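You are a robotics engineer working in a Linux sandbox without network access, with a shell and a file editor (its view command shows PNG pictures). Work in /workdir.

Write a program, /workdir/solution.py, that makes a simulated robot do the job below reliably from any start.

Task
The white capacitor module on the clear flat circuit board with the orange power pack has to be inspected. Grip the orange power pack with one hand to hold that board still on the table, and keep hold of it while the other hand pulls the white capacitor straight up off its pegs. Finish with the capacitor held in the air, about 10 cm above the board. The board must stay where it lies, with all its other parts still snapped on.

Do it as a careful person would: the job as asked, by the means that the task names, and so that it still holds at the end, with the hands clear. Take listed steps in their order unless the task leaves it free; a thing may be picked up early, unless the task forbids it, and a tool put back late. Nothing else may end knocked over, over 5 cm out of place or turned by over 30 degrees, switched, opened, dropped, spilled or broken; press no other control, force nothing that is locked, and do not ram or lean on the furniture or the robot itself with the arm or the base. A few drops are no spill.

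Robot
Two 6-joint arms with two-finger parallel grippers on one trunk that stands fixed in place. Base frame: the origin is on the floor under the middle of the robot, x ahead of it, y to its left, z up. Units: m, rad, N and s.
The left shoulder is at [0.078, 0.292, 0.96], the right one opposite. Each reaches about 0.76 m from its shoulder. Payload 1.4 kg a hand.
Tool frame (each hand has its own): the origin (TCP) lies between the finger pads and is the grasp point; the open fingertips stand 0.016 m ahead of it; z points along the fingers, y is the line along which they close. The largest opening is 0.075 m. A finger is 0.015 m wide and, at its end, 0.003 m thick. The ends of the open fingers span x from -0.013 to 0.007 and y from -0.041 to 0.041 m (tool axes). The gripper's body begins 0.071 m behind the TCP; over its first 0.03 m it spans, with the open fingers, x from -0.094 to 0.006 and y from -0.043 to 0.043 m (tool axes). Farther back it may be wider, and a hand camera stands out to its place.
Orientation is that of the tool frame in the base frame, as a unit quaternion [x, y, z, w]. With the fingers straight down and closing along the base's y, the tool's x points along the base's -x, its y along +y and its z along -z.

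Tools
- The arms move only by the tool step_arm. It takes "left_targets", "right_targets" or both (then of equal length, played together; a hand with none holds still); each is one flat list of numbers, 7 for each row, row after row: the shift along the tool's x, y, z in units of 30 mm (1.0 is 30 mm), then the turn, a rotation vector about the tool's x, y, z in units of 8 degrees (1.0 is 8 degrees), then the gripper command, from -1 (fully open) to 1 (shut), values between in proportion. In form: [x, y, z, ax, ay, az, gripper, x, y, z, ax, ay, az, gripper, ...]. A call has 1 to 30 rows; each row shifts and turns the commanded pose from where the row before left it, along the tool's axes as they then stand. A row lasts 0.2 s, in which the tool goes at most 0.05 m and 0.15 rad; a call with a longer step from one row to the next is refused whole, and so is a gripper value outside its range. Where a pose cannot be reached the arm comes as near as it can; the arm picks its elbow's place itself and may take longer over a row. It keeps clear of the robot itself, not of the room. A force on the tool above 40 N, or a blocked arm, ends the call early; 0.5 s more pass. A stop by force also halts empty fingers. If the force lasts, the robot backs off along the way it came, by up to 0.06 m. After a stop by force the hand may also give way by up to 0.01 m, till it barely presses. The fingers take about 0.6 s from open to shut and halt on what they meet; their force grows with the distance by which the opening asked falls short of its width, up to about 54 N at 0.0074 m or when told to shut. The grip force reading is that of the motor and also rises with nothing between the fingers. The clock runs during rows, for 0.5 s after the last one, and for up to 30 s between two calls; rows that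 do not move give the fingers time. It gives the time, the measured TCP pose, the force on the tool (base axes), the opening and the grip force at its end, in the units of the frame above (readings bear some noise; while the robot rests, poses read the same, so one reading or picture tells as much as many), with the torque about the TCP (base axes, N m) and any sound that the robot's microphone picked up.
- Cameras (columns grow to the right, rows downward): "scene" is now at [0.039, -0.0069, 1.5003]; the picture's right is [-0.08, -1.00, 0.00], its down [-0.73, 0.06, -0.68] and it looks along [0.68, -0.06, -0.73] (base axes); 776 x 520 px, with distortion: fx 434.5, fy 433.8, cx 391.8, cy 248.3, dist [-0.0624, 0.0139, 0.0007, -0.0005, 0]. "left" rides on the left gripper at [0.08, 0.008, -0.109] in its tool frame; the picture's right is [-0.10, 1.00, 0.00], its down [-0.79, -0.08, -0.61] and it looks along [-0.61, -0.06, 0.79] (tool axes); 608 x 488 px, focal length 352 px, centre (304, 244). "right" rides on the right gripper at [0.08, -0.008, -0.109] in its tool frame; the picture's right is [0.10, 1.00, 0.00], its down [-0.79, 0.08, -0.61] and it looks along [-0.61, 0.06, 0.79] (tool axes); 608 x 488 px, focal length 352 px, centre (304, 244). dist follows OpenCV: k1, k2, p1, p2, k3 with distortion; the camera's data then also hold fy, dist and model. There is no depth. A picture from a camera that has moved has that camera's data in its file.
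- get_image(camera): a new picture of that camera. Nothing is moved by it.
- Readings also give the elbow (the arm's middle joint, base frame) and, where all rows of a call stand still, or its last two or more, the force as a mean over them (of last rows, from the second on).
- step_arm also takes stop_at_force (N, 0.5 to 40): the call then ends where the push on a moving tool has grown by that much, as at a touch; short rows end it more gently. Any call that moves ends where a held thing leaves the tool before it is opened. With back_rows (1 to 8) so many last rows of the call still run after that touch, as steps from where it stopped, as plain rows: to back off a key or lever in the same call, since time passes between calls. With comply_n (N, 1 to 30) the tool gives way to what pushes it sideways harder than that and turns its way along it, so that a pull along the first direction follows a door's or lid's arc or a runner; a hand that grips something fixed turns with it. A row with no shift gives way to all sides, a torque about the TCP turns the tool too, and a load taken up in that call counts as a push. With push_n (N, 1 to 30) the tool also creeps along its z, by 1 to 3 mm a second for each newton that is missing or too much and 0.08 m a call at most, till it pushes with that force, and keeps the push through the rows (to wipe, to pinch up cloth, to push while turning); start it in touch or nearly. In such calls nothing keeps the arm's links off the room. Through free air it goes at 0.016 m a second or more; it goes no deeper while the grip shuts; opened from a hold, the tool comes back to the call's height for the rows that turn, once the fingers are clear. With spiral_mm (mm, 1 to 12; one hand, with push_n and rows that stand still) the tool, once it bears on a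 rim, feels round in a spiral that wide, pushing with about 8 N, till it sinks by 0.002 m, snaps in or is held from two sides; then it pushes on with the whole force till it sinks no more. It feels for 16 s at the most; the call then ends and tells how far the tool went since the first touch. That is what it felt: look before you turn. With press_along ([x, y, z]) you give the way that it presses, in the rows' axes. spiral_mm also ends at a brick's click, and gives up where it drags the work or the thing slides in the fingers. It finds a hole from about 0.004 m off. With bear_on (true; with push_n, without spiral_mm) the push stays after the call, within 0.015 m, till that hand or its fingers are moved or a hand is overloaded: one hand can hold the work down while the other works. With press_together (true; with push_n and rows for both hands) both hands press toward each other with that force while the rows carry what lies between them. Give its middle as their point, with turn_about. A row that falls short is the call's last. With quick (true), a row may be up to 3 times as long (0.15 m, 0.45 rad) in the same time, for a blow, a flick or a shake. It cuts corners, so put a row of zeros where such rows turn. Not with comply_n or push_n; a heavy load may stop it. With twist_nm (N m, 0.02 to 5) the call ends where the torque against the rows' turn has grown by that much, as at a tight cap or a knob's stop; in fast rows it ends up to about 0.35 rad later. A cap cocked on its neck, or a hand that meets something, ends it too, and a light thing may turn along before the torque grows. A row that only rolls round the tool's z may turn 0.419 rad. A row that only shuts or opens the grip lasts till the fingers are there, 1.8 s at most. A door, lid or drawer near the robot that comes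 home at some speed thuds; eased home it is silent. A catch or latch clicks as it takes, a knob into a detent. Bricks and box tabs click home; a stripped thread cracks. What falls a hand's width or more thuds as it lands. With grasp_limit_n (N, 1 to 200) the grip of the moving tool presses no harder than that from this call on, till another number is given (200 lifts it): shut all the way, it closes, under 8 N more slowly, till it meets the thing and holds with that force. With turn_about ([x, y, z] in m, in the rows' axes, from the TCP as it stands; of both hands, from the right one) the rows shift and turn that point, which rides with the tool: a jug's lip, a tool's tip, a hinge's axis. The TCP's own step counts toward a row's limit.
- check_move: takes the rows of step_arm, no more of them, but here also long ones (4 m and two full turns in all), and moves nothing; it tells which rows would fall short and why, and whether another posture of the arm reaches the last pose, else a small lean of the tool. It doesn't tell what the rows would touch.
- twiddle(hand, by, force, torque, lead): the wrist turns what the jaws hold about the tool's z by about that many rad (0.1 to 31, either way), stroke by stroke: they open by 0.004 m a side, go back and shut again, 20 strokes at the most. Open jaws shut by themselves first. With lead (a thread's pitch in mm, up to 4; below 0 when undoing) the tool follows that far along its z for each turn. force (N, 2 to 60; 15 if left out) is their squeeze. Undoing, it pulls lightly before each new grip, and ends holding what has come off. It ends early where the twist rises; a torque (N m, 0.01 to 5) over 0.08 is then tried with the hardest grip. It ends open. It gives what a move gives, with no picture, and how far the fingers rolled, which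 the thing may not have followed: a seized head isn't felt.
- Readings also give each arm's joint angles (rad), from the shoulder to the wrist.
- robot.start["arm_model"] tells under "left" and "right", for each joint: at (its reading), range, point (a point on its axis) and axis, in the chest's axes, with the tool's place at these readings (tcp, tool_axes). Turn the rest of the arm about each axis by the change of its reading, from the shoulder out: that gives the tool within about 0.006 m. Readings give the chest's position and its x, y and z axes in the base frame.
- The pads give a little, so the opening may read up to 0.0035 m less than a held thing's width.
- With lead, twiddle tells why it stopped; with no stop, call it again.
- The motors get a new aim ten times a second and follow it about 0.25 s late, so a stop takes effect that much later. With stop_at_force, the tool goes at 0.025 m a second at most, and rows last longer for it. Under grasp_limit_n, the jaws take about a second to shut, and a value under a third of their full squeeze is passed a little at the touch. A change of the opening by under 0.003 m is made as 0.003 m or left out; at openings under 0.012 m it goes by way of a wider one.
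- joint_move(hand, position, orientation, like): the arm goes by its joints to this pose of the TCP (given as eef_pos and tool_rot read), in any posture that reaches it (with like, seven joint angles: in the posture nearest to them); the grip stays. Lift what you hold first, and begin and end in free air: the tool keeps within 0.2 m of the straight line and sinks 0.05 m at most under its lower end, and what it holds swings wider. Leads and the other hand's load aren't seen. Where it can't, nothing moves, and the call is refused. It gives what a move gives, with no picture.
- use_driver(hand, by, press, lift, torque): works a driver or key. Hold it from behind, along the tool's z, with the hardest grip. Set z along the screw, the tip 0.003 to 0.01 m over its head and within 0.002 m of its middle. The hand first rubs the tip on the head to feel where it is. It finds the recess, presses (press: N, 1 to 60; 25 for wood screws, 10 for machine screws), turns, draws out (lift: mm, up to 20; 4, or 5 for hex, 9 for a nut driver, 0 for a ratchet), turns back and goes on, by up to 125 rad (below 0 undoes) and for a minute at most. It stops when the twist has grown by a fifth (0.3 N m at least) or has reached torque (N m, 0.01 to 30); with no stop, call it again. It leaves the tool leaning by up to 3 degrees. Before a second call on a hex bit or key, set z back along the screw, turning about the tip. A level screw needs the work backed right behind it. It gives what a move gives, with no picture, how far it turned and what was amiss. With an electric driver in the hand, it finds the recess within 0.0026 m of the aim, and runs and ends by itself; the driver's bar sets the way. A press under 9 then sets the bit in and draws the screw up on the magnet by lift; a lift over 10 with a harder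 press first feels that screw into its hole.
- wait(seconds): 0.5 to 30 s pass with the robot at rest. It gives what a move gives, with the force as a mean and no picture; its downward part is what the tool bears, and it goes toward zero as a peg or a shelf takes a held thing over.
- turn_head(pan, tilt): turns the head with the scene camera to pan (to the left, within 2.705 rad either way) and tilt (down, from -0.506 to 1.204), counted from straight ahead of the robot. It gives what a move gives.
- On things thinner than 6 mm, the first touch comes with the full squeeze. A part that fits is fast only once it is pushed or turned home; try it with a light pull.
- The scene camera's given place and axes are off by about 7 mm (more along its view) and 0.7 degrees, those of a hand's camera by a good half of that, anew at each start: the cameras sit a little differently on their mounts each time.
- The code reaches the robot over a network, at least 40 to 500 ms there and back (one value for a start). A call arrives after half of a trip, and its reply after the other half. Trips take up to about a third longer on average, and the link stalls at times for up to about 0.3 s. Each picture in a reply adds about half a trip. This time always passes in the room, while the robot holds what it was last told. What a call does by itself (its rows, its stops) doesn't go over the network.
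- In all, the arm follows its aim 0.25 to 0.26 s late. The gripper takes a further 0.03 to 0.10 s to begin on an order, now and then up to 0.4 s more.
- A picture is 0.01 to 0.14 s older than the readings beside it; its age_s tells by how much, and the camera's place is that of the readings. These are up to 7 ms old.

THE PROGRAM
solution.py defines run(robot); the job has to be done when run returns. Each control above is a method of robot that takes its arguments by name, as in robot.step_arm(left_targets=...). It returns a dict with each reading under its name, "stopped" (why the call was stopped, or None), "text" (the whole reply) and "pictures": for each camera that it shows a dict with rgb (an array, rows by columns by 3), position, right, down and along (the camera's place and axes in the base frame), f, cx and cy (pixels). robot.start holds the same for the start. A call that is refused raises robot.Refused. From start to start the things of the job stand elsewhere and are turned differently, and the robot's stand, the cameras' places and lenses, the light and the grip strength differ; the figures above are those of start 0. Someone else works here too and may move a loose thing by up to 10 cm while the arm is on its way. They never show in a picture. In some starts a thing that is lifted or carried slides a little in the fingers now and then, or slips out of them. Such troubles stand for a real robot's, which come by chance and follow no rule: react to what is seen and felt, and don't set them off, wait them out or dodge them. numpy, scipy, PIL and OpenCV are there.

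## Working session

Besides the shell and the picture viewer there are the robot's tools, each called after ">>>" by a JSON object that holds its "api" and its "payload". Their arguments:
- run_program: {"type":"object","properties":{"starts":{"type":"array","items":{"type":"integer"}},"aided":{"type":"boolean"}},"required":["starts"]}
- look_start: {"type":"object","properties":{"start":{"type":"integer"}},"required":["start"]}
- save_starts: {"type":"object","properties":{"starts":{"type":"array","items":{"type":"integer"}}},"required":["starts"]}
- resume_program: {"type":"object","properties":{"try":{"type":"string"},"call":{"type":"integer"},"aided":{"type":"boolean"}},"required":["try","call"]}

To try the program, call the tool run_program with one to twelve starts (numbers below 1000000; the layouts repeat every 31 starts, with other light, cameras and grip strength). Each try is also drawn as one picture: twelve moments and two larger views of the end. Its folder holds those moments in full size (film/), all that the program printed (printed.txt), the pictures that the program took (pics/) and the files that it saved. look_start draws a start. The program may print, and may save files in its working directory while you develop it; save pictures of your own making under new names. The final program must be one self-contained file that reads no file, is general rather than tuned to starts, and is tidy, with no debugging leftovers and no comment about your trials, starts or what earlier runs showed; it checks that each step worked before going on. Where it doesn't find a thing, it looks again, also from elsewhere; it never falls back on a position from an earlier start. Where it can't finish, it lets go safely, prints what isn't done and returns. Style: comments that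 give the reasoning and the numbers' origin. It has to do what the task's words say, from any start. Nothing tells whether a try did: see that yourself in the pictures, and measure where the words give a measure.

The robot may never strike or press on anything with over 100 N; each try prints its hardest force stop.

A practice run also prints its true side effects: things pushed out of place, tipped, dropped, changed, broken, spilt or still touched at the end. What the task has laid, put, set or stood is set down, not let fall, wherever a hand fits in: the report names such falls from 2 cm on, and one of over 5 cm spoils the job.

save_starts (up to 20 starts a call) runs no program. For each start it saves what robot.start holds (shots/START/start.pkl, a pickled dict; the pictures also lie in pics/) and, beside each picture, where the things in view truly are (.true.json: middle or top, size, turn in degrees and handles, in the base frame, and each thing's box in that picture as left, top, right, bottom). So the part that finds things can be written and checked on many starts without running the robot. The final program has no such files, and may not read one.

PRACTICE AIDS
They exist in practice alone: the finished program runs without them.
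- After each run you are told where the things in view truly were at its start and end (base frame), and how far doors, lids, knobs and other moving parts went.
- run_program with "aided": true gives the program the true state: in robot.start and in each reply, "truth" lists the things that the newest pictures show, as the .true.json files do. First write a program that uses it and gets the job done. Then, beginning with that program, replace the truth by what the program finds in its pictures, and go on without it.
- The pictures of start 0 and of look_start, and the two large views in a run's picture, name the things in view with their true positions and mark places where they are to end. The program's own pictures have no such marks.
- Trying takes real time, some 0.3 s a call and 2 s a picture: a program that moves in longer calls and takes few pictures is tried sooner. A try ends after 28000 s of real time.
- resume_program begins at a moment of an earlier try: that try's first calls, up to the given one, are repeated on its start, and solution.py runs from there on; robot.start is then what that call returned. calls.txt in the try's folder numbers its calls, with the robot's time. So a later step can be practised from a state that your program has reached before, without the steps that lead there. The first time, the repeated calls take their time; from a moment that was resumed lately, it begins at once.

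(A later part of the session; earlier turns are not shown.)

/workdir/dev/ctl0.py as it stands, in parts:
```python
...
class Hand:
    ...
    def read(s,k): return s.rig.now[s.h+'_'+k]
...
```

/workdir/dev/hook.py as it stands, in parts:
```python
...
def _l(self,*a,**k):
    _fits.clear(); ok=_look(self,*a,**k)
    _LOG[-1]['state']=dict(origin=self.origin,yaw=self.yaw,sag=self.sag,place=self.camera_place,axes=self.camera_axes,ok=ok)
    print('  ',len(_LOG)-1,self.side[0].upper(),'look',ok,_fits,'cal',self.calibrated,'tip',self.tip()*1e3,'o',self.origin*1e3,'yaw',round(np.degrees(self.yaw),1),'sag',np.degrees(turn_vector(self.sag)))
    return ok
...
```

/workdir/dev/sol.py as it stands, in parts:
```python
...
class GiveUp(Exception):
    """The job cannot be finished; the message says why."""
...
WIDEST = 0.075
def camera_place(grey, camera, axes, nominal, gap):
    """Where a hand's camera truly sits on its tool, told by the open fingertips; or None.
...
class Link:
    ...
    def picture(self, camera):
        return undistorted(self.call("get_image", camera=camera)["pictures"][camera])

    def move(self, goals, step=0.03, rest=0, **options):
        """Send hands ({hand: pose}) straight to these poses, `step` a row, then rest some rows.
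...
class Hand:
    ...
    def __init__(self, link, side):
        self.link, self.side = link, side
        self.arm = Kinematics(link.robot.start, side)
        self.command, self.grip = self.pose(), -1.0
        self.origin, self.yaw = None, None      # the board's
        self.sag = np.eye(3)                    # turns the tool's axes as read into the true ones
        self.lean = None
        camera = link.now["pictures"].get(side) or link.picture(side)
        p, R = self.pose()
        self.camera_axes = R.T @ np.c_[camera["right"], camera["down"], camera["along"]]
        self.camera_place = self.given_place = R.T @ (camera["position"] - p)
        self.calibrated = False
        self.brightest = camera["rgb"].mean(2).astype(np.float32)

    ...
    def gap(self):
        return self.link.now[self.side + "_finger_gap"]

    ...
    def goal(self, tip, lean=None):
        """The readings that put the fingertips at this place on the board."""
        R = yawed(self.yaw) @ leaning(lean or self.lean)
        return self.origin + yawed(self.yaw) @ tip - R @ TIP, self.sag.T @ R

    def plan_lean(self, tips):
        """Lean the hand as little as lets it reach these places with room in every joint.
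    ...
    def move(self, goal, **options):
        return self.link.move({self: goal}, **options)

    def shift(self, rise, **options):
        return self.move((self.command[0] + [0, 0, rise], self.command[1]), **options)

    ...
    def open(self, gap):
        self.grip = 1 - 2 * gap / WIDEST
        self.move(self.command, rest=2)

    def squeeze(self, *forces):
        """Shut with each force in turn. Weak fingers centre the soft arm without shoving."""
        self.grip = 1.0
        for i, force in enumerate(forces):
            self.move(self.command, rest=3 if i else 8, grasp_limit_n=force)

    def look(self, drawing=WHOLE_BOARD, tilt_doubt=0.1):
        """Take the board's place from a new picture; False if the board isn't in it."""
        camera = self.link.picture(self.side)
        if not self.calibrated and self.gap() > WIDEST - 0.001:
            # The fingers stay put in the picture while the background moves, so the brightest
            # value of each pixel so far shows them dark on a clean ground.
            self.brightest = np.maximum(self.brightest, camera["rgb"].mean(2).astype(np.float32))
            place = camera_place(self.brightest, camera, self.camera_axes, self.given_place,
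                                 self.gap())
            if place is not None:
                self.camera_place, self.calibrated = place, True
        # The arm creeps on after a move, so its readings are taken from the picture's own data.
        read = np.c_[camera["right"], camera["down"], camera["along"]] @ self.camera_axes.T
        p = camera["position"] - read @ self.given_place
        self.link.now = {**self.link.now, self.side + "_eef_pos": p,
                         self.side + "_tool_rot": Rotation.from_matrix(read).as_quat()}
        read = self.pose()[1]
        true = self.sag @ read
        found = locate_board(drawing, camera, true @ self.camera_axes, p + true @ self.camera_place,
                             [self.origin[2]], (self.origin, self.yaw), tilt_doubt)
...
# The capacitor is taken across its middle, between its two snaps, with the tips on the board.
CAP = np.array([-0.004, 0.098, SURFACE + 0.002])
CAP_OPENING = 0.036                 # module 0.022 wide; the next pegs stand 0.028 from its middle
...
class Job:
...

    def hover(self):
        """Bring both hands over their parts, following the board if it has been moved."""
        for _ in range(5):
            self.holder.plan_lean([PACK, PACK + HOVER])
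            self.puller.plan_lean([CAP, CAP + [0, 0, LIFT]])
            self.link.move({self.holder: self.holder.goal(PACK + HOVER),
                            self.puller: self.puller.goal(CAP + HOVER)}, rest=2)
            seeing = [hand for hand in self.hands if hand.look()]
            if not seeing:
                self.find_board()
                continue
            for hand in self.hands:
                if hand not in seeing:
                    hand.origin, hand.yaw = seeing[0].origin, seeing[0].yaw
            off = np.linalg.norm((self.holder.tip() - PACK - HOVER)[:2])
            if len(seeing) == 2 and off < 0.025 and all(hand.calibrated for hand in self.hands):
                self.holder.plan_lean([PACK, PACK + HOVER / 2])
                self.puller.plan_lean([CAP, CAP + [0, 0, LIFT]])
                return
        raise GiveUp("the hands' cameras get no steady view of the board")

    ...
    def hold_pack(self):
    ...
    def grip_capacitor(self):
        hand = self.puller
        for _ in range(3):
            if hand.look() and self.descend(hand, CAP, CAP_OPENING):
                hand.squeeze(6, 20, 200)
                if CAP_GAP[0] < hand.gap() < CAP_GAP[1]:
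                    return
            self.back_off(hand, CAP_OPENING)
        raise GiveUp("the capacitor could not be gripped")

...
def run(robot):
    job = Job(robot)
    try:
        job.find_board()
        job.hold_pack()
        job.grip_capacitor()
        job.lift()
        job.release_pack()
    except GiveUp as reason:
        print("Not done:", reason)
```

View /workdir/m.png

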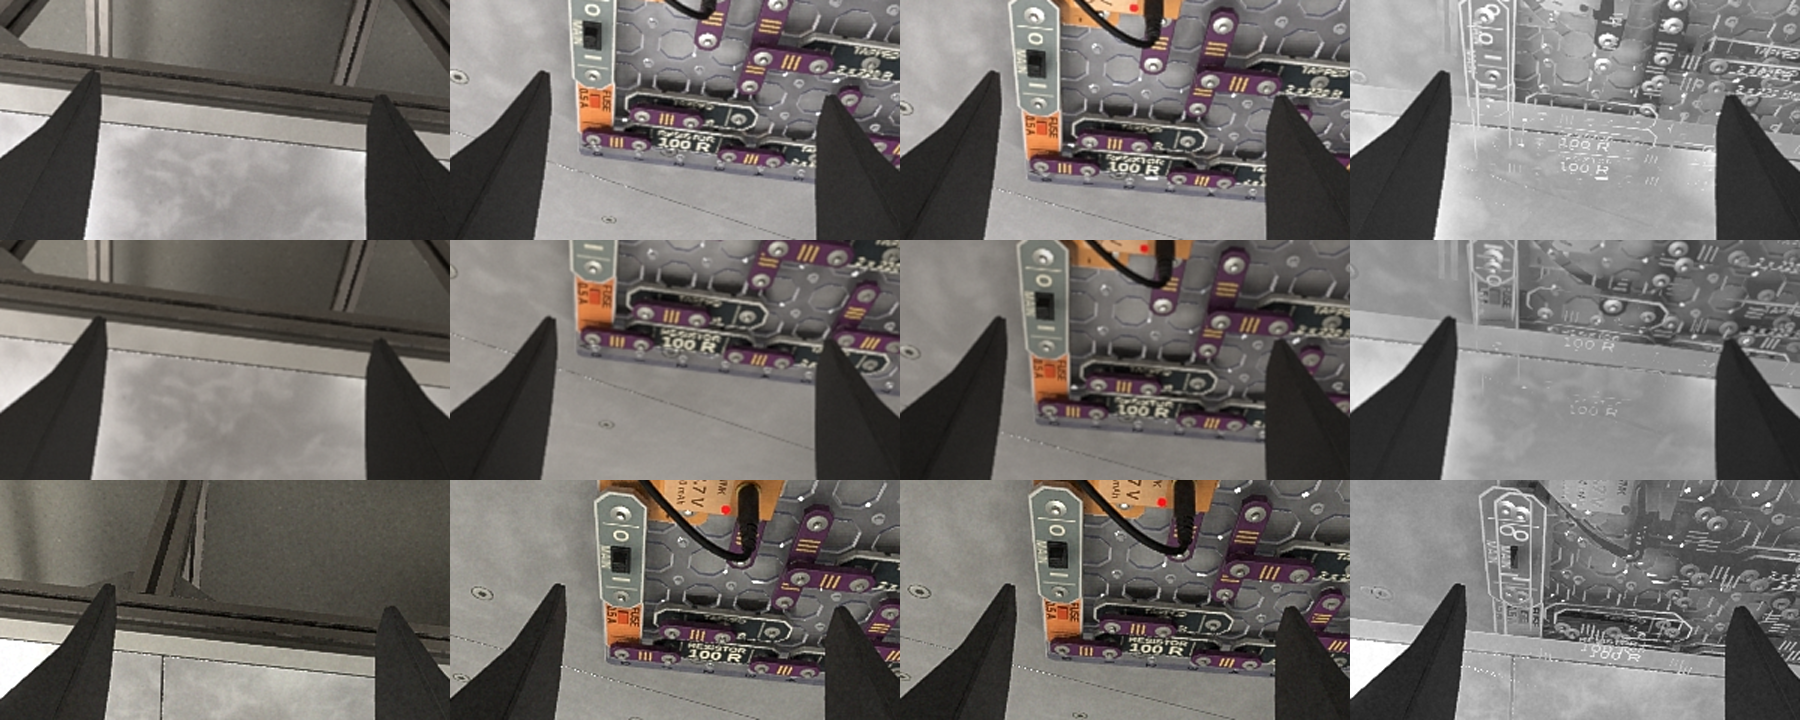

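```bash
cd /workdir; python3 - <<'E'
s=open('dev/sol.py').read()
def rep(a,b):
    global s
    assert s.count(a)==1,(s.count(a),a)
    s=s.replace(a,b)
i=s.index("        if not self.calibrated and self.gap() > WIDEST - 0.001:"); j=s.index("        # The arm creeps on after")
s=s[:i]+s[j:]
rep("""    def look(self""","""    def calibrate(self):
        \"\"\"Find the camera's true place from the open fingers; False if they don't stand out.\"\"\"
        camera = self.link.picture(self.side)
        # The fingers stay put in the picture while the background moves, so the brightest value
        # of each pixel so far shows them dark on a clean ground.
        self.brightest = np.maximum(self.brightest, camera["rgb"].mean(2).astype(np.float32))
        self.camera_place = camera_place(self.brightest, camera, self.camera_axes,
                                         self.given_place, self.gap())
        return self.camera_place is not None

    def look(self""")
rep("""        self.camera_place = self.given_place = R.T @ (camera["position"] - p)
        self.calibrated = False
""","""        self.given_place, self.camera_place = R.T @ (camera["position"] - p), None
""")
rep(""" and all(hand.calibrated for hand in self.hands)""","")
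rep("""    def hover(self):""","""    def calibrate(self):
        \"\"\"Stop beside the board, where each camera sees its fingertips against the bare table.\"\"\"
        waiting = {self.holder: np.array([-0.12, -0.21, 0.12]), self.puller: np.array([-0.04, 0.21, 0.12])}
        for offset in ([0, 0, 0], [0.02, 0.04, 0.02], [0, -0.04, 0.04], [0.02, 0.08, 0], [0, -0.08, 0.06]):
            goals = {}
            for hand, place in waiting.items():
                place = place + np.multiply(offset, [1, np.sign(place[1]), 1])
                hand.plan_lean([place])
                goals[hand] = hand.goal(place)
            self.link.move(goals)
            waiting = {hand: place for hand, place in waiting.items() if not hand.calibrate()}
            if not waiting:
                return
        raise GiveUp("a hand's camera does not show its fingertips")

    def hover(self):""")
rep("""        job.hold_pack()
""","""        job.calibrate()
        job.hold_pack()
""")
rep("SURFACE + 0.002])","SURFACE + 0.001])")
rep("""                hand.squeeze(6, 20, 200)""","""                hand.shift(-0.006, step=0.002)
                hand.squeeze(6, 20, 200)""")
open('dev/sol.py','w').write(s)
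h=open('dev/hook.py').read()
h=h.replace("'cal',self.calibrated,","'cal',self.camera_place*1e3,")
open('dev/hook.py','w').write(h)
E
cat dev/sol.py dev/hook.py > solution.py
```

```text
(no output)
```

>>> {"api": "run_program", "payload": {"starts": [40,41,42,43,44,45,46,47,48,49,50,51]}}

```text
start 40: the program ran to its end; ended at 59 s after 37 calls; force stops 0; side effects: none; picture: runs/015_start40/film.png
truly, at the start (base frame, m): power pack middle [0.508, -0.016, 0.816], turned 20.0 degrees; capacitor module middle [0.506, 0.192, 0.81], turned 20.0 degrees; tapped resistor middle [0.509, 0.104, 0.81], turned 20.0 degrees; jack plug middle [0.491, 0.0, 0.835], turned 20.0 degrees; short link middle [0.523, 0.064, 0.817], turned 20.0 degrees; upper medium link middle [0.552, 0.149, 0.817], turned 20.0 degrees; lead middle [0.488, -0.035, 0.843]; short link middle [0.548, 0.118, 0.81], turned 20.0 degrees; circuit board middle [0.54, 0.1, 0.804], turned 20.0 degrees; short link middle [0.556, 0.18, 0.81], turned 20.0 degrees; lower medium link middle [0.528, 0.051, 0.81], turned 20.0 degrees; short link middle [0.524, 0.02, 0.81], turned 20.0 degrees; tapped resistor middle [0.588, 0.132, 0.81], turned 20.0 degrees; short link middle [0.602, 0.093, 0.817], turned 20.0 degrees; tapped resistor middle [0.59, 0.044, 0.81], turned 20.0 degrees; slide switch module middle [0.557, -0.028, 0.817], turned 20.0 degrees
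truly, at the end (base frame, m): power pack middle [0.509, -0.017, 0.816], turned 20.0 degrees; capacitor module middle [0.509, 0.192, 0.914], turned 20.0 degrees; lead middle [0.488, -0.035, 0.843]; jack plug middle [0.491, 0.0, 0.835], turned 20.0 degrees; main switch middle [0.555, -0.029, 0.824], slid to 0.0 (shut 0.0, open 0.006); short link middle [0.525, 0.02, 0.81], turned 20.0 degrees; slide switch module middle [0.557, -0.028, 0.817], turned 20.0 degrees; upper medium link middle [0.552, 0.149, 0.817], turned 20.0 degrees; short link middle [0.556, 0.18, 0.81], turned 20.0 degrees; lower medium link middle [0.529, 0.051, 0.81], turned 20.0 degrees; short link middle [0.524, 0.064, 0.817], turned 20.0 degrees; short link middle [0.549, 0.118, 0.81], turned 20.0 degrees; tapped resistor middle [0.509, 0.103, 0.81], turned 20.0 degrees; tapped resistor middle [0.588, 0.132, 0.81], turned 20.0 degrees; short link middle [0.596, 0.03, 0.817], turned 20.0 degrees; circuit board middle [0.541, 0.1, 0.804], turned 20.0 degrees
truly, parts that move: main switch slides from 0 (shut) to 6 (open) mm: 0 at the start, 0 to 0 on the way, 0 at the end

start 41: the program ran to its end; ended at 77 s after 39 calls; force stops 0; side effects: none; picture: runs/015_start41/film.png
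truly, at the start (base frame, m): power pack middle [0.508, -0.066, 0.816], turned 20.0 degrees; capacitor module middle [0.506, 0.142, 0.81], turned 20.0 degrees; tapped resistor middle [0.509, 0.054, 0.81], turned 20.0 degrees; upper medium link middle [0.552, 0.099, 0.817], turned 20.0 degrees; short link middle [0.556, 0.13, 0.81], turned 20.0 degrees; short link middle [0.523, 0.014, 0.817], turned 20.0 degrees; short link middle [0.548, 0.068, 0.81], turned 20.0 degrees; jack plug middle [0.491, -0.05, 0.835], turned 20.0 degrees; circuit board middle [0.54, 0.05, 0.804], turned 20.0 degrees; lower medium link middle [0.528, 0.001, 0.81], turned 20.0 degrees; lead middle [0.488, -0.085, 0.843]; short link middle [0.524, -0.03, 0.81], turned 20.0 degrees; tapped resistor middle [0.588, 0.082, 0.81], turned 20.0 degrees; short link middle [0.602, 0.043, 0.817], turned 20.0 degrees; tapped resistor middle [0.59, -0.006, 0.81], turned 20.0 degrees; short link middle [0.595, -0.019, 0.817], turned 20.0 degrees
truly, at the end (base frame, m): power pack middle [0.509, -0.066, 0.816], turned 20.0 degrees; capacitor module middle [0.509, 0.142, 0.913], turned 20.0 degrees; lead middle [0.488, -0.085, 0.843]; jack plug middle [0.491, -0.05, 0.835], turned 20.0 degrees; main switch middle [0.554, -0.079, 0.824], slid to 0.0 (shut 0.0, open 0.006); short link middle [0.525, -0.029, 0.81], turned 20.0 degrees; slide switch module middle [0.557, -0.078, 0.817], turned 20.0 degrees; upper medium link middle [0.552, 0.1, 0.817], turned 20.0 degrees; short link middle [0.556, 0.131, 0.81], turned 20.0 degrees; lower medium link middle [0.528, 0.002, 0.81], turned 20.0 degrees; short link middle [0.524, 0.015, 0.817], turned 20.0 degrees; short link middle [0.549, 0.069, 0.81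], turned 20.0 degrees; tapped resistor middle [0.509, 0.054, 0.81], turned 20.0 degrees; tapped resistor middle [0.588, 0.083, 0.81], turned 20.0 degrees; short link middle [0.595, -0.019, 0.817], turned 20.0 degrees; circuit board middle [0.54, 0.051, 0.804], turned 20.0 degrees
truly, parts that move: main switch slides from 0 (shut) to 6 (open) mm: 0 at the start, 0 to 0 on the way, 0 at the end

start 42: the program ran to its end; ended at 61 s after 41 calls; force stops 0; side effects: none; picture: runs/015_start42/film.png
truly, at the start (base frame, m): power pack middle [0.508, -0.016, 0.816], turned 20.0 degrees; capacitor module middle [0.506, 0.192, 0.81], turned 20.0 degrees; tapped resistor middle [0.509, 0.104, 0.81], turned 20.0 degrees; upper medium link middle [0.552, 0.149, 0.817], turned 20.0 degrees; short link middle [0.556, 0.18, 0.81], turned 20.0 degrees; short link middle [0.548, 0.118, 0.81], turned 20.0 degrees; short link middle [0.523, 0.064, 0.817], turned 20.0 degrees; circuit board middle [0.54, 0.1, 0.804], turned 20.0 degrees; jack plug middle [0.491, 0.0, 0.835], turned 20.0 degrees; lower medium link middle [0.528, 0.051, 0.81], turned 20.0 degrees; tapped resistor middle [0.588, 0.132, 0.81], turned 20.0 degrees; short link middle [0.524, 0.02, 0.81], turned 20.0 degrees; lead middle [0.488, -0.035, 0.843]; short link middle [0.602, 0.093, 0.817], turned 20.0 degrees; tapped resistor middle [0.59, 0.044, 0.81], turned 20.0 degrees; short link middle [0.595, 0.031, 0.817], turned 20.0 degrees
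truly, at the end (base frame, m): power pack middle [0.509, -0.016, 0.817], turned 22.0 degrees; capacitor module middle [0.507, 0.192, 0.912], turned 20.0 degrees; lead middle [0.489, -0.036, 0.844]; jack plug middle [0.491, 0.0, 0.837], turned 22.0 degrees; main switch middle [0.555, -0.028, 0.826], slid to 0.0 (shut 0.0, open 0.006); short link middle [0.525, 0.02, 0.81], turned 20.0 degrees; slide switch module middle [0.557, -0.027, 0.818], turned 20.0 degrees; upper medium link middle [0.552, 0.15, 0.817], turned 20.0 degrees; short link middle [0.556, 0.181, 0.81], turned 20.0 degrees; lower medium link middle [0.529, 0.051, 0.81], turned 20.0 degrees; short link middle [0.524, 0.065, 0.817], turned 20.0 degrees; short link middle [0.549, 0.118, 0.81], turned 20.0 degrees; tapped resistor middle [0.509, 0.104, 0.81], turned 20.0 degrees; tapped resistor middle [0.588, 0.133, 0.81], turned 20.0 degrees; circuit board middle [0.54, 0.101, 0.804], turned 20.0 degrees; short link middle [0.596, 0.031, 0.817], turned 20.0 degrees
truly, parts that move: main switch slides from 0 (shut) to 6 (open) mm: 0 at the start, 0 to 0 on the way, 0 at the end

start 43: the program ran to its end; ended at 66 s after 38 calls; force stops 0; side effects: none; picture: runs/015_start43/film.png
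truly, at the start (base frame, m): power pack middle [0.508, -0.116, 0.816], turned 20.0 degrees; capacitor module middle [0.506, 0.092, 0.81], turned 20.0 degrees; lead middle [0.488, -0.135, 0.843]; jack plug middle [0.491, -0.1, 0.835], turned 20.0 degrees; tapped resistor middle [0.509, 0.004, 0.81], turned 20.0 degrees; upper medium link middle [0.552, 0.049, 0.817], turned 20.0 degrees; short link middle [0.556, 0.08, 0.81], turned 20.0 degrees; short link middle [0.524, -0.08, 0.81], turned 20.0 degrees; short link middle [0.523, -0.036, 0.817], turned 20.0 degrees; short link middle [0.548, 0.018, 0.81], turned 20.0 degrees; main switch middle [0.554, -0.129, 0.824], slid to 0.0 (shut 0.0, open 0.006); circuit board middle [0.54, 0.0, 0.804], turned 20.0 degrees; lower medium link middle [0.528, -0.049, 0.81], turned 20.0 degrees; slide switch module middle [0.557, -0.128, 0.817], turned 20.0 degrees; tapped resistor middle [0.588, 0.032, 0.81], turned 20.0 degrees; short link middle [0.602, -0.007, 0.817], turned 20.0 degrees
truly, at the end (base frame, m): power pack middle [0.509, -0.117, 0.816], turned 20.0 degrees; capacitor module middle [0.506, 0.093, 0.91], turned 21.0 degrees; lead middle [0.489, -0.135, 0.843]; jack plug middle [0.491, -0.1, 0.835], turned 20.0 degrees; main switch middle [0.555, -0.129, 0.824], slid to 0.0 (shut 0.0, open 0.006); short link middle [0.525, -0.08, 0.81], turned 20.0 degrees; slide switch module middle [0.558, -0.128, 0.817], turned 20.0 degrees; upper medium link middle [0.552, 0.049, 0.817], turned 20.0 degrees; short link middle [0.556, 0.08, 0.81], turned 20.0 degrees; lower medium link middle [0.529, -0.049, 0.81], turned 20.0 degrees; short link middle [0.524, -0.036, 0.817], turned 20.0 degrees; short link middle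 [0.549, 0.018, 0.81], turned 20.0 degrees; tapped resistor middle [0.509, 0.003, 0.81], turned 20.0 degrees; tapped resistor middle [0.588, 0.032, 0.81], turned 20.0 degrees; short link middle [0.596, -0.069, 0.817], turned 20.0 degrees; circuit board middle [0.54, 0.0, 0.804], turned 20.0 degrees
truly, parts that move: main switch slides from 0 (shut) to 6 (open) mm: 0 at the start, 0 to 0 on the way, 0 at the end

start 44: the program ran to its end; ended at 67 s after 39 calls; force stops 0; side effects: none; picture: runs/015_start44/film.png
truly, at the start (base frame, m): power pack middle [0.508, -0.116, 0.816], turned 20.0 degrees; capacitor module middle [0.506, 0.092, 0.81], turned 20.0 degrees; tapped resistor middle [0.509, 0.004, 0.81], turned 20.0 degrees; short link middle [0.556, 0.08, 0.81], turned 20.0 degrees; upper medium link middle [0.552, 0.049, 0.817], turned 20.0 degrees; short link middle [0.548, 0.018, 0.81], turned 20.0 degrees; short link middle [0.523, -0.036, 0.817], turned 20.0 degrees; circuit board middle [0.54, 0.0, 0.804], turned 20.0 degrees; jack plug middle [0.491, -0.1, 0.835], turned 20.0 degrees; lower medium link middle [0.528, -0.049, 0.81], turned 20.0 degrees; tapped resistor middle [0.588, 0.032, 0.81], turned 20.0 degrees; short link middle [0.524, -0.08, 0.81], turned 20.0 degrees; lead middle [0.488, -0.135, 0.843]; short link middle [0.602, -0.007, 0.817], turned 20.0 degrees; tapped resistor middle [0.59, -0.056, 0.81], turned 20.0 degrees; short link middle [0.595, -0.069, 0.817], turned 20.0 degrees
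truly, at the end (base frame, m): power pack middle [0.509, -0.117, 0.816], turned 20.0 degrees; capacitor module middle [0.508, 0.093, 0.91], turned 21.0 degrees; lead middle [0.489, -0.135, 0.843]; jack plug middle [0.491, -0.1, 0.835], turned 20.0 degrees; main switch middle [0.555, -0.129, 0.824], slid to 0.0 (shut 0.0, open 0.006); short link middle [0.525, -0.08, 0.81], turned 20.0 degrees; slide switch module middle [0.558, -0.128, 0.817], turned 20.0 degrees; upper medium link middle [0.552, 0.049, 0.817], turned 20.0 degrees; short link middle [0.556, 0.08, 0.81], turned 20.0 degrees; lower medium link middle [0.529, -0.049, 0.81], turned 20.0 degrees; short link middle [0.524, -0.036, 0.817], turned 20.0 degrees; short link middle [0.549, 0.018, 0.81], turned 20.0 degrees; tapped resistor middle [0.509, 0.003, 0.81], turned 20.0 degrees; tapped resistor middle [0.588, 0.032, 0.81], turned 20.0 degrees; circuit board middle [0.541, 0.0, 0.804], turned 20.0 degrees; short link middle [0.596, -0.069, 0.817], turned 20.0 degrees
truly, parts that move: main switch slides from 0 (shut) to 6 (open) mm: 0 at the start, 0 to 0 on the way, 0 at the end

start 45: the program ran to its end; ended at 62 s after 41 calls; force stops 0; side effects: none; picture: runs/015_start45/film.png
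truly, at the start (base frame, m): power pack middle [0.508, -0.116, 0.816], turned 20.0 degrees; capacitor module middle [0.506, 0.092, 0.81], turned 20.0 degrees; tapped resistor middle [0.509, 0.004, 0.81], turned 20.0 degrees; upper medium link middle [0.552, 0.049, 0.817], turned 20.0 degrees; short link middle [0.556, 0.08, 0.81], turned 20.0 degrees; short link middle [0.523, -0.036, 0.817], turned 20.0 degrees; short link middle [0.548, 0.018, 0.81], turned 20.0 degrees; circuit board middle [0.54, 0.0, 0.804], turned 20.0 degrees; jack plug middle [0.491, -0.1, 0.835], turned 20.0 degrees; lower medium link middle [0.528, -0.049, 0.81], turned 20.0 degrees; tapped resistor middle [0.588, 0.032, 0.81], turned 20.0 degrees; short link middle [0.524, -0.08, 0.81], turned 20.0 degrees; lead middle [0.488, -0.135, 0.843]; short link middle [0.602, -0.007, 0.817], turned 20.0 degrees; tapped resistor middle [0.59, -0.056, 0.81], turned 20.0 degrees; short link middle [0.595, -0.069, 0.817], turned 20.0 degrees
truly, at the end (base frame, m): power pack middle [0.509, -0.116, 0.816], turned 20.0 degrees; capacitor module middle [0.507, 0.093, 0.91], turned 21.0 degrees; lead middle [0.489, -0.135, 0.843]; jack plug middle [0.492, -0.099, 0.835], turned 20.0 degrees; main switch middle [0.555, -0.129, 0.824], slid to 0.0 (shut 0.0, open 0.006); short link middle [0.525, -0.08, 0.81], turned 20.0 degrees; slide switch module middle [0.558, -0.128, 0.817], turned 20.0 degrees; upper medium link middle [0.552, 0.05, 0.817], turned 20.0 degrees; short link middle [0.556, 0.081, 0.81], turned 20.0 degrees; lower medium link middle [0.528, -0.049, 0.81], turned 20.0 degrees; short link middle [0.524, -0.035, 0.817], turned 20.0 degrees; short link middle [0.549, 0.018, 0.81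], turned 20.0 degrees; tapped resistor middle [0.509, 0.004, 0.81], turned 20.0 degrees; tapped resistor middle [0.588, 0.033, 0.81], turned 20.0 degrees; short link middle [0.595, -0.069, 0.817], turned 20.0 degrees; circuit board middle [0.54, 0.0, 0.804], turned 20.0 degrees
truly, parts that move: main switch slides from 0 (shut) to 6 (open) mm: 0 at the start, 0 to 0 on the way, 0 at the end

start 46: the program ran to its end; ended at 61 s after 40 calls; force stops 0; side effects: none; picture: runs/015_start46/film.png
truly, at the start (base frame, m): power pack middle [0.508, -0.116, 0.816], turned 20.0 degrees; capacitor module middle [0.506, 0.092, 0.81], turned 20.0 degrees; tapped resistor middle [0.509, 0.004, 0.81], turned 20.0 degrees; short link middle [0.556, 0.08, 0.81], turned 20.0 degrees; upper medium link middle [0.552, 0.049, 0.817], turned 20.0 degrees; short link middle [0.548, 0.018, 0.81], turned 20.0 degrees; short link middle [0.523, -0.036, 0.817], turned 20.0 degrees; circuit board middle [0.54, 0.0, 0.804], turned 20.0 degrees; jack plug middle [0.491, -0.1, 0.835], turned 20.0 degrees; lower medium link middle [0.528, -0.049, 0.81], turned 20.0 degrees; tapped resistor middle [0.588, 0.032, 0.81], turned 20.0 degrees; short link middle [0.524, -0.08, 0.81], turned 20.0 degrees; lead middle [0.488, -0.135, 0.843]; short link middle [0.602, -0.007, 0.817], turned 20.0 degrees; tapped resistor middle [0.59, -0.056, 0.81], turned 20.0 degrees; short link middle [0.595, -0.069, 0.817], turned 20.0 degrees
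truly, at the end (base frame, m): power pack middle [0.509, -0.117, 0.816], turned 20.0 degrees; capacitor module middle [0.508, 0.091, 0.911], turned 20.0 degrees; lead middle [0.488, -0.135, 0.843]; jack plug middle [0.491, -0.1, 0.835], turned 20.0 degrees; main switch middle [0.555, -0.129, 0.824], slid to 0.0 (shut 0.0, open 0.006); short link middle [0.525, -0.08, 0.81], turned 20.0 degrees; slide switch module middle [0.558, -0.128, 0.817], turned 20.0 degrees; upper medium link middle [0.553, 0.049, 0.817], turned 20.0 degrees; short link middle [0.556, 0.08, 0.81], turned 20.0 degrees; lower medium link middle [0.529, -0.049, 0.81], turned 20.0 degrees; short link middle [0.524, -0.036, 0.817], turned 20.0 degrees; short link middle [0.549, 0.018, 0.81], turned 20.0 degrees; tapped resistor middle [0.51, 0.003, 0.81], turned 20.0 degrees; tapped resistor middle [0.588, 0.032, 0.81], turned 20.0 degrees; circuit board middle [0.541, 0.0, 0.804], turned 20.0 degrees; short link middle [0.596, -0.069, 0.817], turned 20.0 degrees
truly, parts that move: main switch slides from 0 (shut) to 6 (open) mm: 0 at the start, 0 to 0 on the way, 0 at the end

start 47: the program ran to its end; ended at 75 s after 39 calls; force stops 0; side effects: none; picture: runs/015_start47/film.png
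truly, at the start (base frame, m): power pack middle [0.508, -0.066, 0.816], turned 20.0 degrees; capacitor module middle [0.506, 0.142, 0.81], turned 20.0 degrees; lead middle [0.488, -0.085, 0.843]; jack plug middle [0.491, -0.05, 0.835], turned 20.0 degrees; tapped resistor middle [0.509, 0.054, 0.81], turned 20.0 degrees; short link middle [0.524, -0.03, 0.81], turned 20.0 degrees; main switch middle [0.554, -0.079, 0.824], slid to 0.0 (shut 0.0, open 0.006); short link middle [0.523, 0.014, 0.817], turned 20.0 degrees; upper medium link middle [0.552, 0.099, 0.817], turned 20.0 degrees; slide switch module middle [0.557, -0.078, 0.817], turned 20.0 degrees; short link middle [0.556, 0.13, 0.81], turned 20.0 degrees; short link middle [0.548, 0.068, 0.81], turned 20.0 degrees; circuit board middle [0.54, 0.05, 0.804], turned 20.0 degrees; lower medium link middle [0.528, 0.001, 0.81], turned 20.0 degrees; tapped resistor middle [0.588, 0.082, 0.81], turned 20.0 degrees; short link middle [0.595, -0.019, 0.817], turned 20.0 degrees
truly, at the end (base frame, m): power pack middle [0.509, -0.066, 0.816], turned 20.0 degrees; capacitor module middle [0.506, 0.144, 0.908], turned 20.0 degrees; lead middle [0.489, -0.085, 0.843]; jack plug middle [0.491, -0.05, 0.835], turned 20.0 degrees; main switch middle [0.555, -0.079, 0.824], slid to 0.0 (shut 0.0, open 0.006); short link middle [0.525, -0.03, 0.81], turned 20.0 degrees; slide switch module middle [0.558, -0.078, 0.817], turned 20.0 degrees; upper medium link middle [0.553, 0.099, 0.817], turned 20.0 degrees; short link middle [0.556, 0.13, 0.81], turned 20.0 degrees; lower medium link middle [0.529, 0.001, 0.81], turned 20.0 degrees; short link middle [0.524, 0.014, 0.817], turned 20.0 degrees; short link middle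 [0.549, 0.068, 0.81], turned 20.0 degrees; tapped resistor middle [0.51, 0.053, 0.81], turned 20.0 degrees; tapped resistor middle [0.589, 0.082, 0.81], turned 20.0 degrees; circuit board middle [0.541, 0.05, 0.804], turned 20.0 degrees; short link middle [0.596, -0.019, 0.817], turned 20.0 degrees
truly, parts that move: main switch slides from 0 (shut) to 6 (open) mm: 0 at the start, 0 to 0 on the way, 0 at the end

start 48: the program ran to its end; ended at 72 s after 38 calls; force stops 0; side effects: none; picture: runs/015_start48/film.png
truly, at the start (base frame, m): power pack middle [0.508, -0.066, 0.816], turned 20.0 degrees; capacitor module middle [0.506, 0.142, 0.81], turned 20.0 degrees; lead middle [0.488, -0.085, 0.843]; jack plug middle [0.491, -0.05, 0.835], turned 20.0 degrees; tapped resistor middle [0.509, 0.054, 0.81], turned 20.0 degrees; main switch middle [0.554, -0.079, 0.824], slid to 0.0 (shut 0.0, open 0.006); short link middle [0.524, -0.03, 0.81], turned 20.0 degrees; slide switch module middle [0.557, -0.078, 0.817], turned 20.0 degrees; short link middle [0.523, 0.014, 0.817], turned 20.0 degrees; upper medium link middle [0.552, 0.099, 0.817], turned 20.0 degrees; lower medium link middle [0.528, 0.001, 0.81], turned 20.0 degrees; short link middle [0.556, 0.13, 0.81], turned 20.0 degrees; short link middle [0.548, 0.068, 0.81], turned 20.0 degrees; circuit board middle [0.54, 0.05, 0.804], turned 20.0 degrees; tapped resistor middle [0.588, 0.082, 0.81], turned 20.0 degrees; short link middle [0.595, -0.019, 0.817], turned 20.0 degrees
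truly, at the end (base frame, m): power pack middle [0.509, -0.066, 0.816], turned 20.0 degrees; capacitor module middle [0.509, 0.141, 0.911], turned 20.0 degrees; lead middle [0.488, -0.085, 0.843]; jack plug middle [0.491, -0.05, 0.835], turned 20.0 degrees; main switch middle [0.554, -0.079, 0.824], slid to 0.0 (shut 0.0, open 0.006); short link middle [0.525, -0.03, 0.81], turned 20.0 degrees; slide switch module middle [0.557, -0.078, 0.817], turned 20.0 degrees; upper medium link middle [0.553, 0.099, 0.817], turned 20.0 degrees; short link middle [0.556, 0.13, 0.81], turned 20.0 degrees; lower medium link middle [0.529, 0.001, 0.81], turned 20.0 degrees; short link middle [0.524, 0.014, 0.817], turned 20.0 degrees; short link middle [0.549, 0.068, 0.81], turned 20.0 degrees; tapped resistor middle [0.51, 0.054, 0.81], turned 20.0 degrees; tapped resistor middle [0.589, 0.082, 0.81], turned 20.0 degrees; circuit board middle [0.541, 0.05, 0.804], turned 20.0 degrees; short link middle [0.596, -0.019, 0.817], turned 20.0 degrees
truly, parts that move: main switch slides from 0 (shut) to 6 (open) mm: 0 at the start, 0 to 0 on the way, 0 at the end

start 49: the program ran to its end; ended at 63 s after 38 calls; force stops 0; side effects: none; picture: runs/015_start49/film.png
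truly, at the start (base frame, m): power pack middle [0.508, -0.066, 0.816], turned 20.0 degrees; capacitor module middle [0.506, 0.142, 0.81], turned 20.0 degrees; lead middle [0.488, -0.085, 0.843]; jack plug middle [0.491, -0.05, 0.835], turned 20.0 degrees; tapped resistor middle [0.509, 0.054, 0.81], turned 20.0 degrees; short link middle [0.524, -0.03, 0.81], turned 20.0 degrees; main switch middle [0.554, -0.079, 0.824], slid to 0.0 (shut 0.0, open 0.006); short link middle [0.523, 0.014, 0.817], turned 20.0 degrees; upper medium link middle [0.552, 0.099, 0.817], turned 20.0 degrees; slide switch module middle [0.557, -0.078, 0.817], turned 20.0 degrees; short link middle [0.556, 0.13, 0.81], turned 20.0 degrees; short link middle [0.548, 0.068, 0.81], turned 20.0 degrees; circuit board middle [0.54, 0.05, 0.804], turned 20.0 degrees; lower medium link middle [0.528, 0.001, 0.81], turned 20.0 degrees; tapped resistor middle [0.588, 0.082, 0.81], turned 20.0 degrees; short link middle [0.595, -0.019, 0.817], turned 20.0 degrees
truly, at the end (base frame, m): power pack middle [0.509, -0.067, 0.816], turned 20.0 degrees; capacitor module middle [0.509, 0.14, 0.916], turned 20.0 degrees; lead middle [0.489, -0.086, 0.843]; jack plug middle [0.492, -0.051, 0.835], turned 20.0 degrees; main switch middle [0.555, -0.08, 0.824], slid to 0.0 (shut 0.0, open 0.006); short link middle [0.525, -0.031, 0.81], turned 20.0 degrees; slide switch module middle [0.558, -0.079, 0.817], turned 20.0 degrees; upper medium link middle [0.552, 0.098, 0.817], turned 20.0 degrees; short link middle [0.556, 0.129, 0.81], turned 20.0 degrees; lower medium link middle [0.529, 0.0, 0.81], turned 20.0 degrees; short link middle [0.524, 0.013, 0.817], turned 20.0 degrees; short link middle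 [0.549, 0.067, 0.81], turned 20.0 degrees; tapped resistor middle [0.509, 0.053, 0.81], turned 20.0 degrees; tapped resistor middle [0.588, 0.082, 0.81], turned 20.0 degrees; short link middle [0.596, -0.02, 0.817], turned 20.0 degrees; circuit board middle [0.54, 0.049, 0.804], turned 20.0 degrees
truly, parts that move: main switch slides from 0 (shut) to 6 (open) mm: 0 at the start, 0 to 0 on the way, 0 at the end

start 50: the program ran to its end; ended at 84 s after 59 calls; force stops 0; side effects: none; picture: runs/015_start50/film.png
truly, at the start (base frame, m): power pack middle [0.508, -0.016, 0.816], turned 20.0 degrees; capacitor module middle [0.506, 0.192, 0.81], turned 20.0 degrees; tapped resistor middle [0.509, 0.104, 0.81], turned 20.0 degrees; upper medium link middle [0.552, 0.149, 0.817], turned 20.0 degrees; short link middle [0.556, 0.18, 0.81], turned 20.0 degrees; short link middle [0.523, 0.064, 0.817], turned 20.0 degrees; short link middle [0.548, 0.118, 0.81], turned 20.0 degrees; circuit board middle [0.54, 0.1, 0.804], turned 20.0 degrees; jack plug middle [0.491, 0.0, 0.835], turned 20.0 degrees; lower medium link middle [0.528, 0.051, 0.81], turned 20.0 degrees; tapped resistor middle [0.588, 0.132, 0.81], turned 20.0 degrees; short link middle [0.524, 0.02, 0.81], turned 20.0 degrees; lead middle [0.488, -0.035, 0.843]; short link middle [0.602, 0.093, 0.817], turned 20.0 degrees; tapped resistor middle [0.59, 0.044, 0.81], turned 20.0 degrees; short link middle [0.595, 0.031, 0.817], turned 20.0 degrees
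truly, at the end (base frame, m): power pack middle [0.507, -0.018, 0.817], turned 20.0 degrees; capacitor module middle [0.508, 0.19, 0.912], turned 20.0 degrees; lead middle [0.487, -0.037, 0.844]; jack plug middle [0.49, -0.002, 0.837], turned 20.0 degrees; main switch middle [0.553, -0.03, 0.826], slid to 0.0 (shut 0.0, open 0.006); short link middle [0.523, 0.018, 0.81], turned 20.0 degrees; slide switch module middle [0.556, -0.029, 0.818], turned 20.0 degrees; upper medium link middle [0.551, 0.148, 0.817], turned 20.0 degrees; short link middle [0.554, 0.179, 0.81], turned 20.0 degrees; lower medium link middle [0.527, 0.049, 0.81], turned 20.0 degrees; short link middle [0.522, 0.063, 0.817], turned 20.0 degrees; short link middle [0.547, 0.116, 0.81], turned 20.0 degrees; tapped resistor middle [0.508, 0.102, 0.81], turned 20.0 degrees; tapped resistor middle [0.587, 0.131, 0.81], turned 20.0 degrees; circuit board middle [0.539, 0.098, 0.804], turned 20.0 degrees; short link middle [0.594, 0.029, 0.817], turned 20.0 degrees
truly, parts that move: main switch slides from 0 (shut) to 6 (open) mm: 0 at the start, 0 to 0 on the way, 0 at the end

start 51: the program ran to its end; ended at 81 s after 42 calls; force stops 0; side effects: none; picture: runs/015_start51/film.png
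truly, at the start (base frame, m): power pack middle [0.558, -0.016, 0.816], turned 20.0 degrees; capacitor module middle [0.556, 0.192, 0.81], turned 20.0 degrees; tapped resistor middle [0.559, 0.104, 0.81], turned 20.0 degrees; upper medium link middle [0.602, 0.149, 0.817], turned 20.0 degrees; short link middle [0.606, 0.18, 0.81], turned 20.0 degrees; short link middle [0.573, 0.064, 0.817], turned 20.0 degrees; short link middle [0.598, 0.118, 0.81], turned 20.0 degrees; jack plug middle [0.541, 0.0, 0.835], turned 20.0 degrees; circuit board middle [0.59, 0.1, 0.804], turned 20.0 degrees; lower medium link middle [0.578, 0.051, 0.81], turned 20.0 degrees; lead middle [0.538, -0.035, 0.843]; short link middle [0.574, 0.02, 0.81], turned 20.0 degrees; tapped resistor middle [0.638, 0.132, 0.81], turned 20.0 degrees; short link middle [0.652, 0.093, 0.817], turned 20.0 degrees; tapped resistor middle [0.64, 0.044, 0.81], turned 20.0 degrees; main switch middle [0.604, -0.029, 0.824], slid to 0.0 (shut 0.0, open 0.006)
truly, at the end (base frame, m): power pack middle [0.56, -0.017, 0.817], turned 18.0 degrees; capacitor module middle [0.56, 0.191, 0.911], turned 19.0 degrees; lead middle [0.539, -0.035, 0.844]; jack plug middle [0.543, 0.0, 0.837], turned 18.0 degrees; main switch middle [0.605, -0.03, 0.826], slid to 0.0 (shut 0.0, open 0.006); short link middle [0.576, 0.02, 0.81], turned 20.0 degrees; slide switch module middle [0.608, -0.029, 0.818], turned 20.0 degrees; upper medium link middle [0.604, 0.149, 0.817], turned 20.0 degrees; short link middle [0.608, 0.18, 0.81], turned 20.0 degrees; lower medium link middle [0.58, 0.051, 0.81], turned 20.0 degrees; short link middle [0.575, 0.064, 0.817], turned 20.0 degrees; short link middle [0.6, 0.118, 0.81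], turned 20.0 degrees; tapped resistor middle [0.561, 0.103, 0.81], turned 20.0 degrees; tapped resistor middle [0.64, 0.132, 0.81], turned 20.0 degrees; circuit board middle [0.592, 0.1, 0.804], turned 20.0 degrees; short link middle [0.647, 0.03, 0.817], turned 20.0 degrees
truly, parts that move: main switch slides from 0 (shut) to 6 (open) mm: 0 at the start, 0 to 0 on the way, 0 at the end
```

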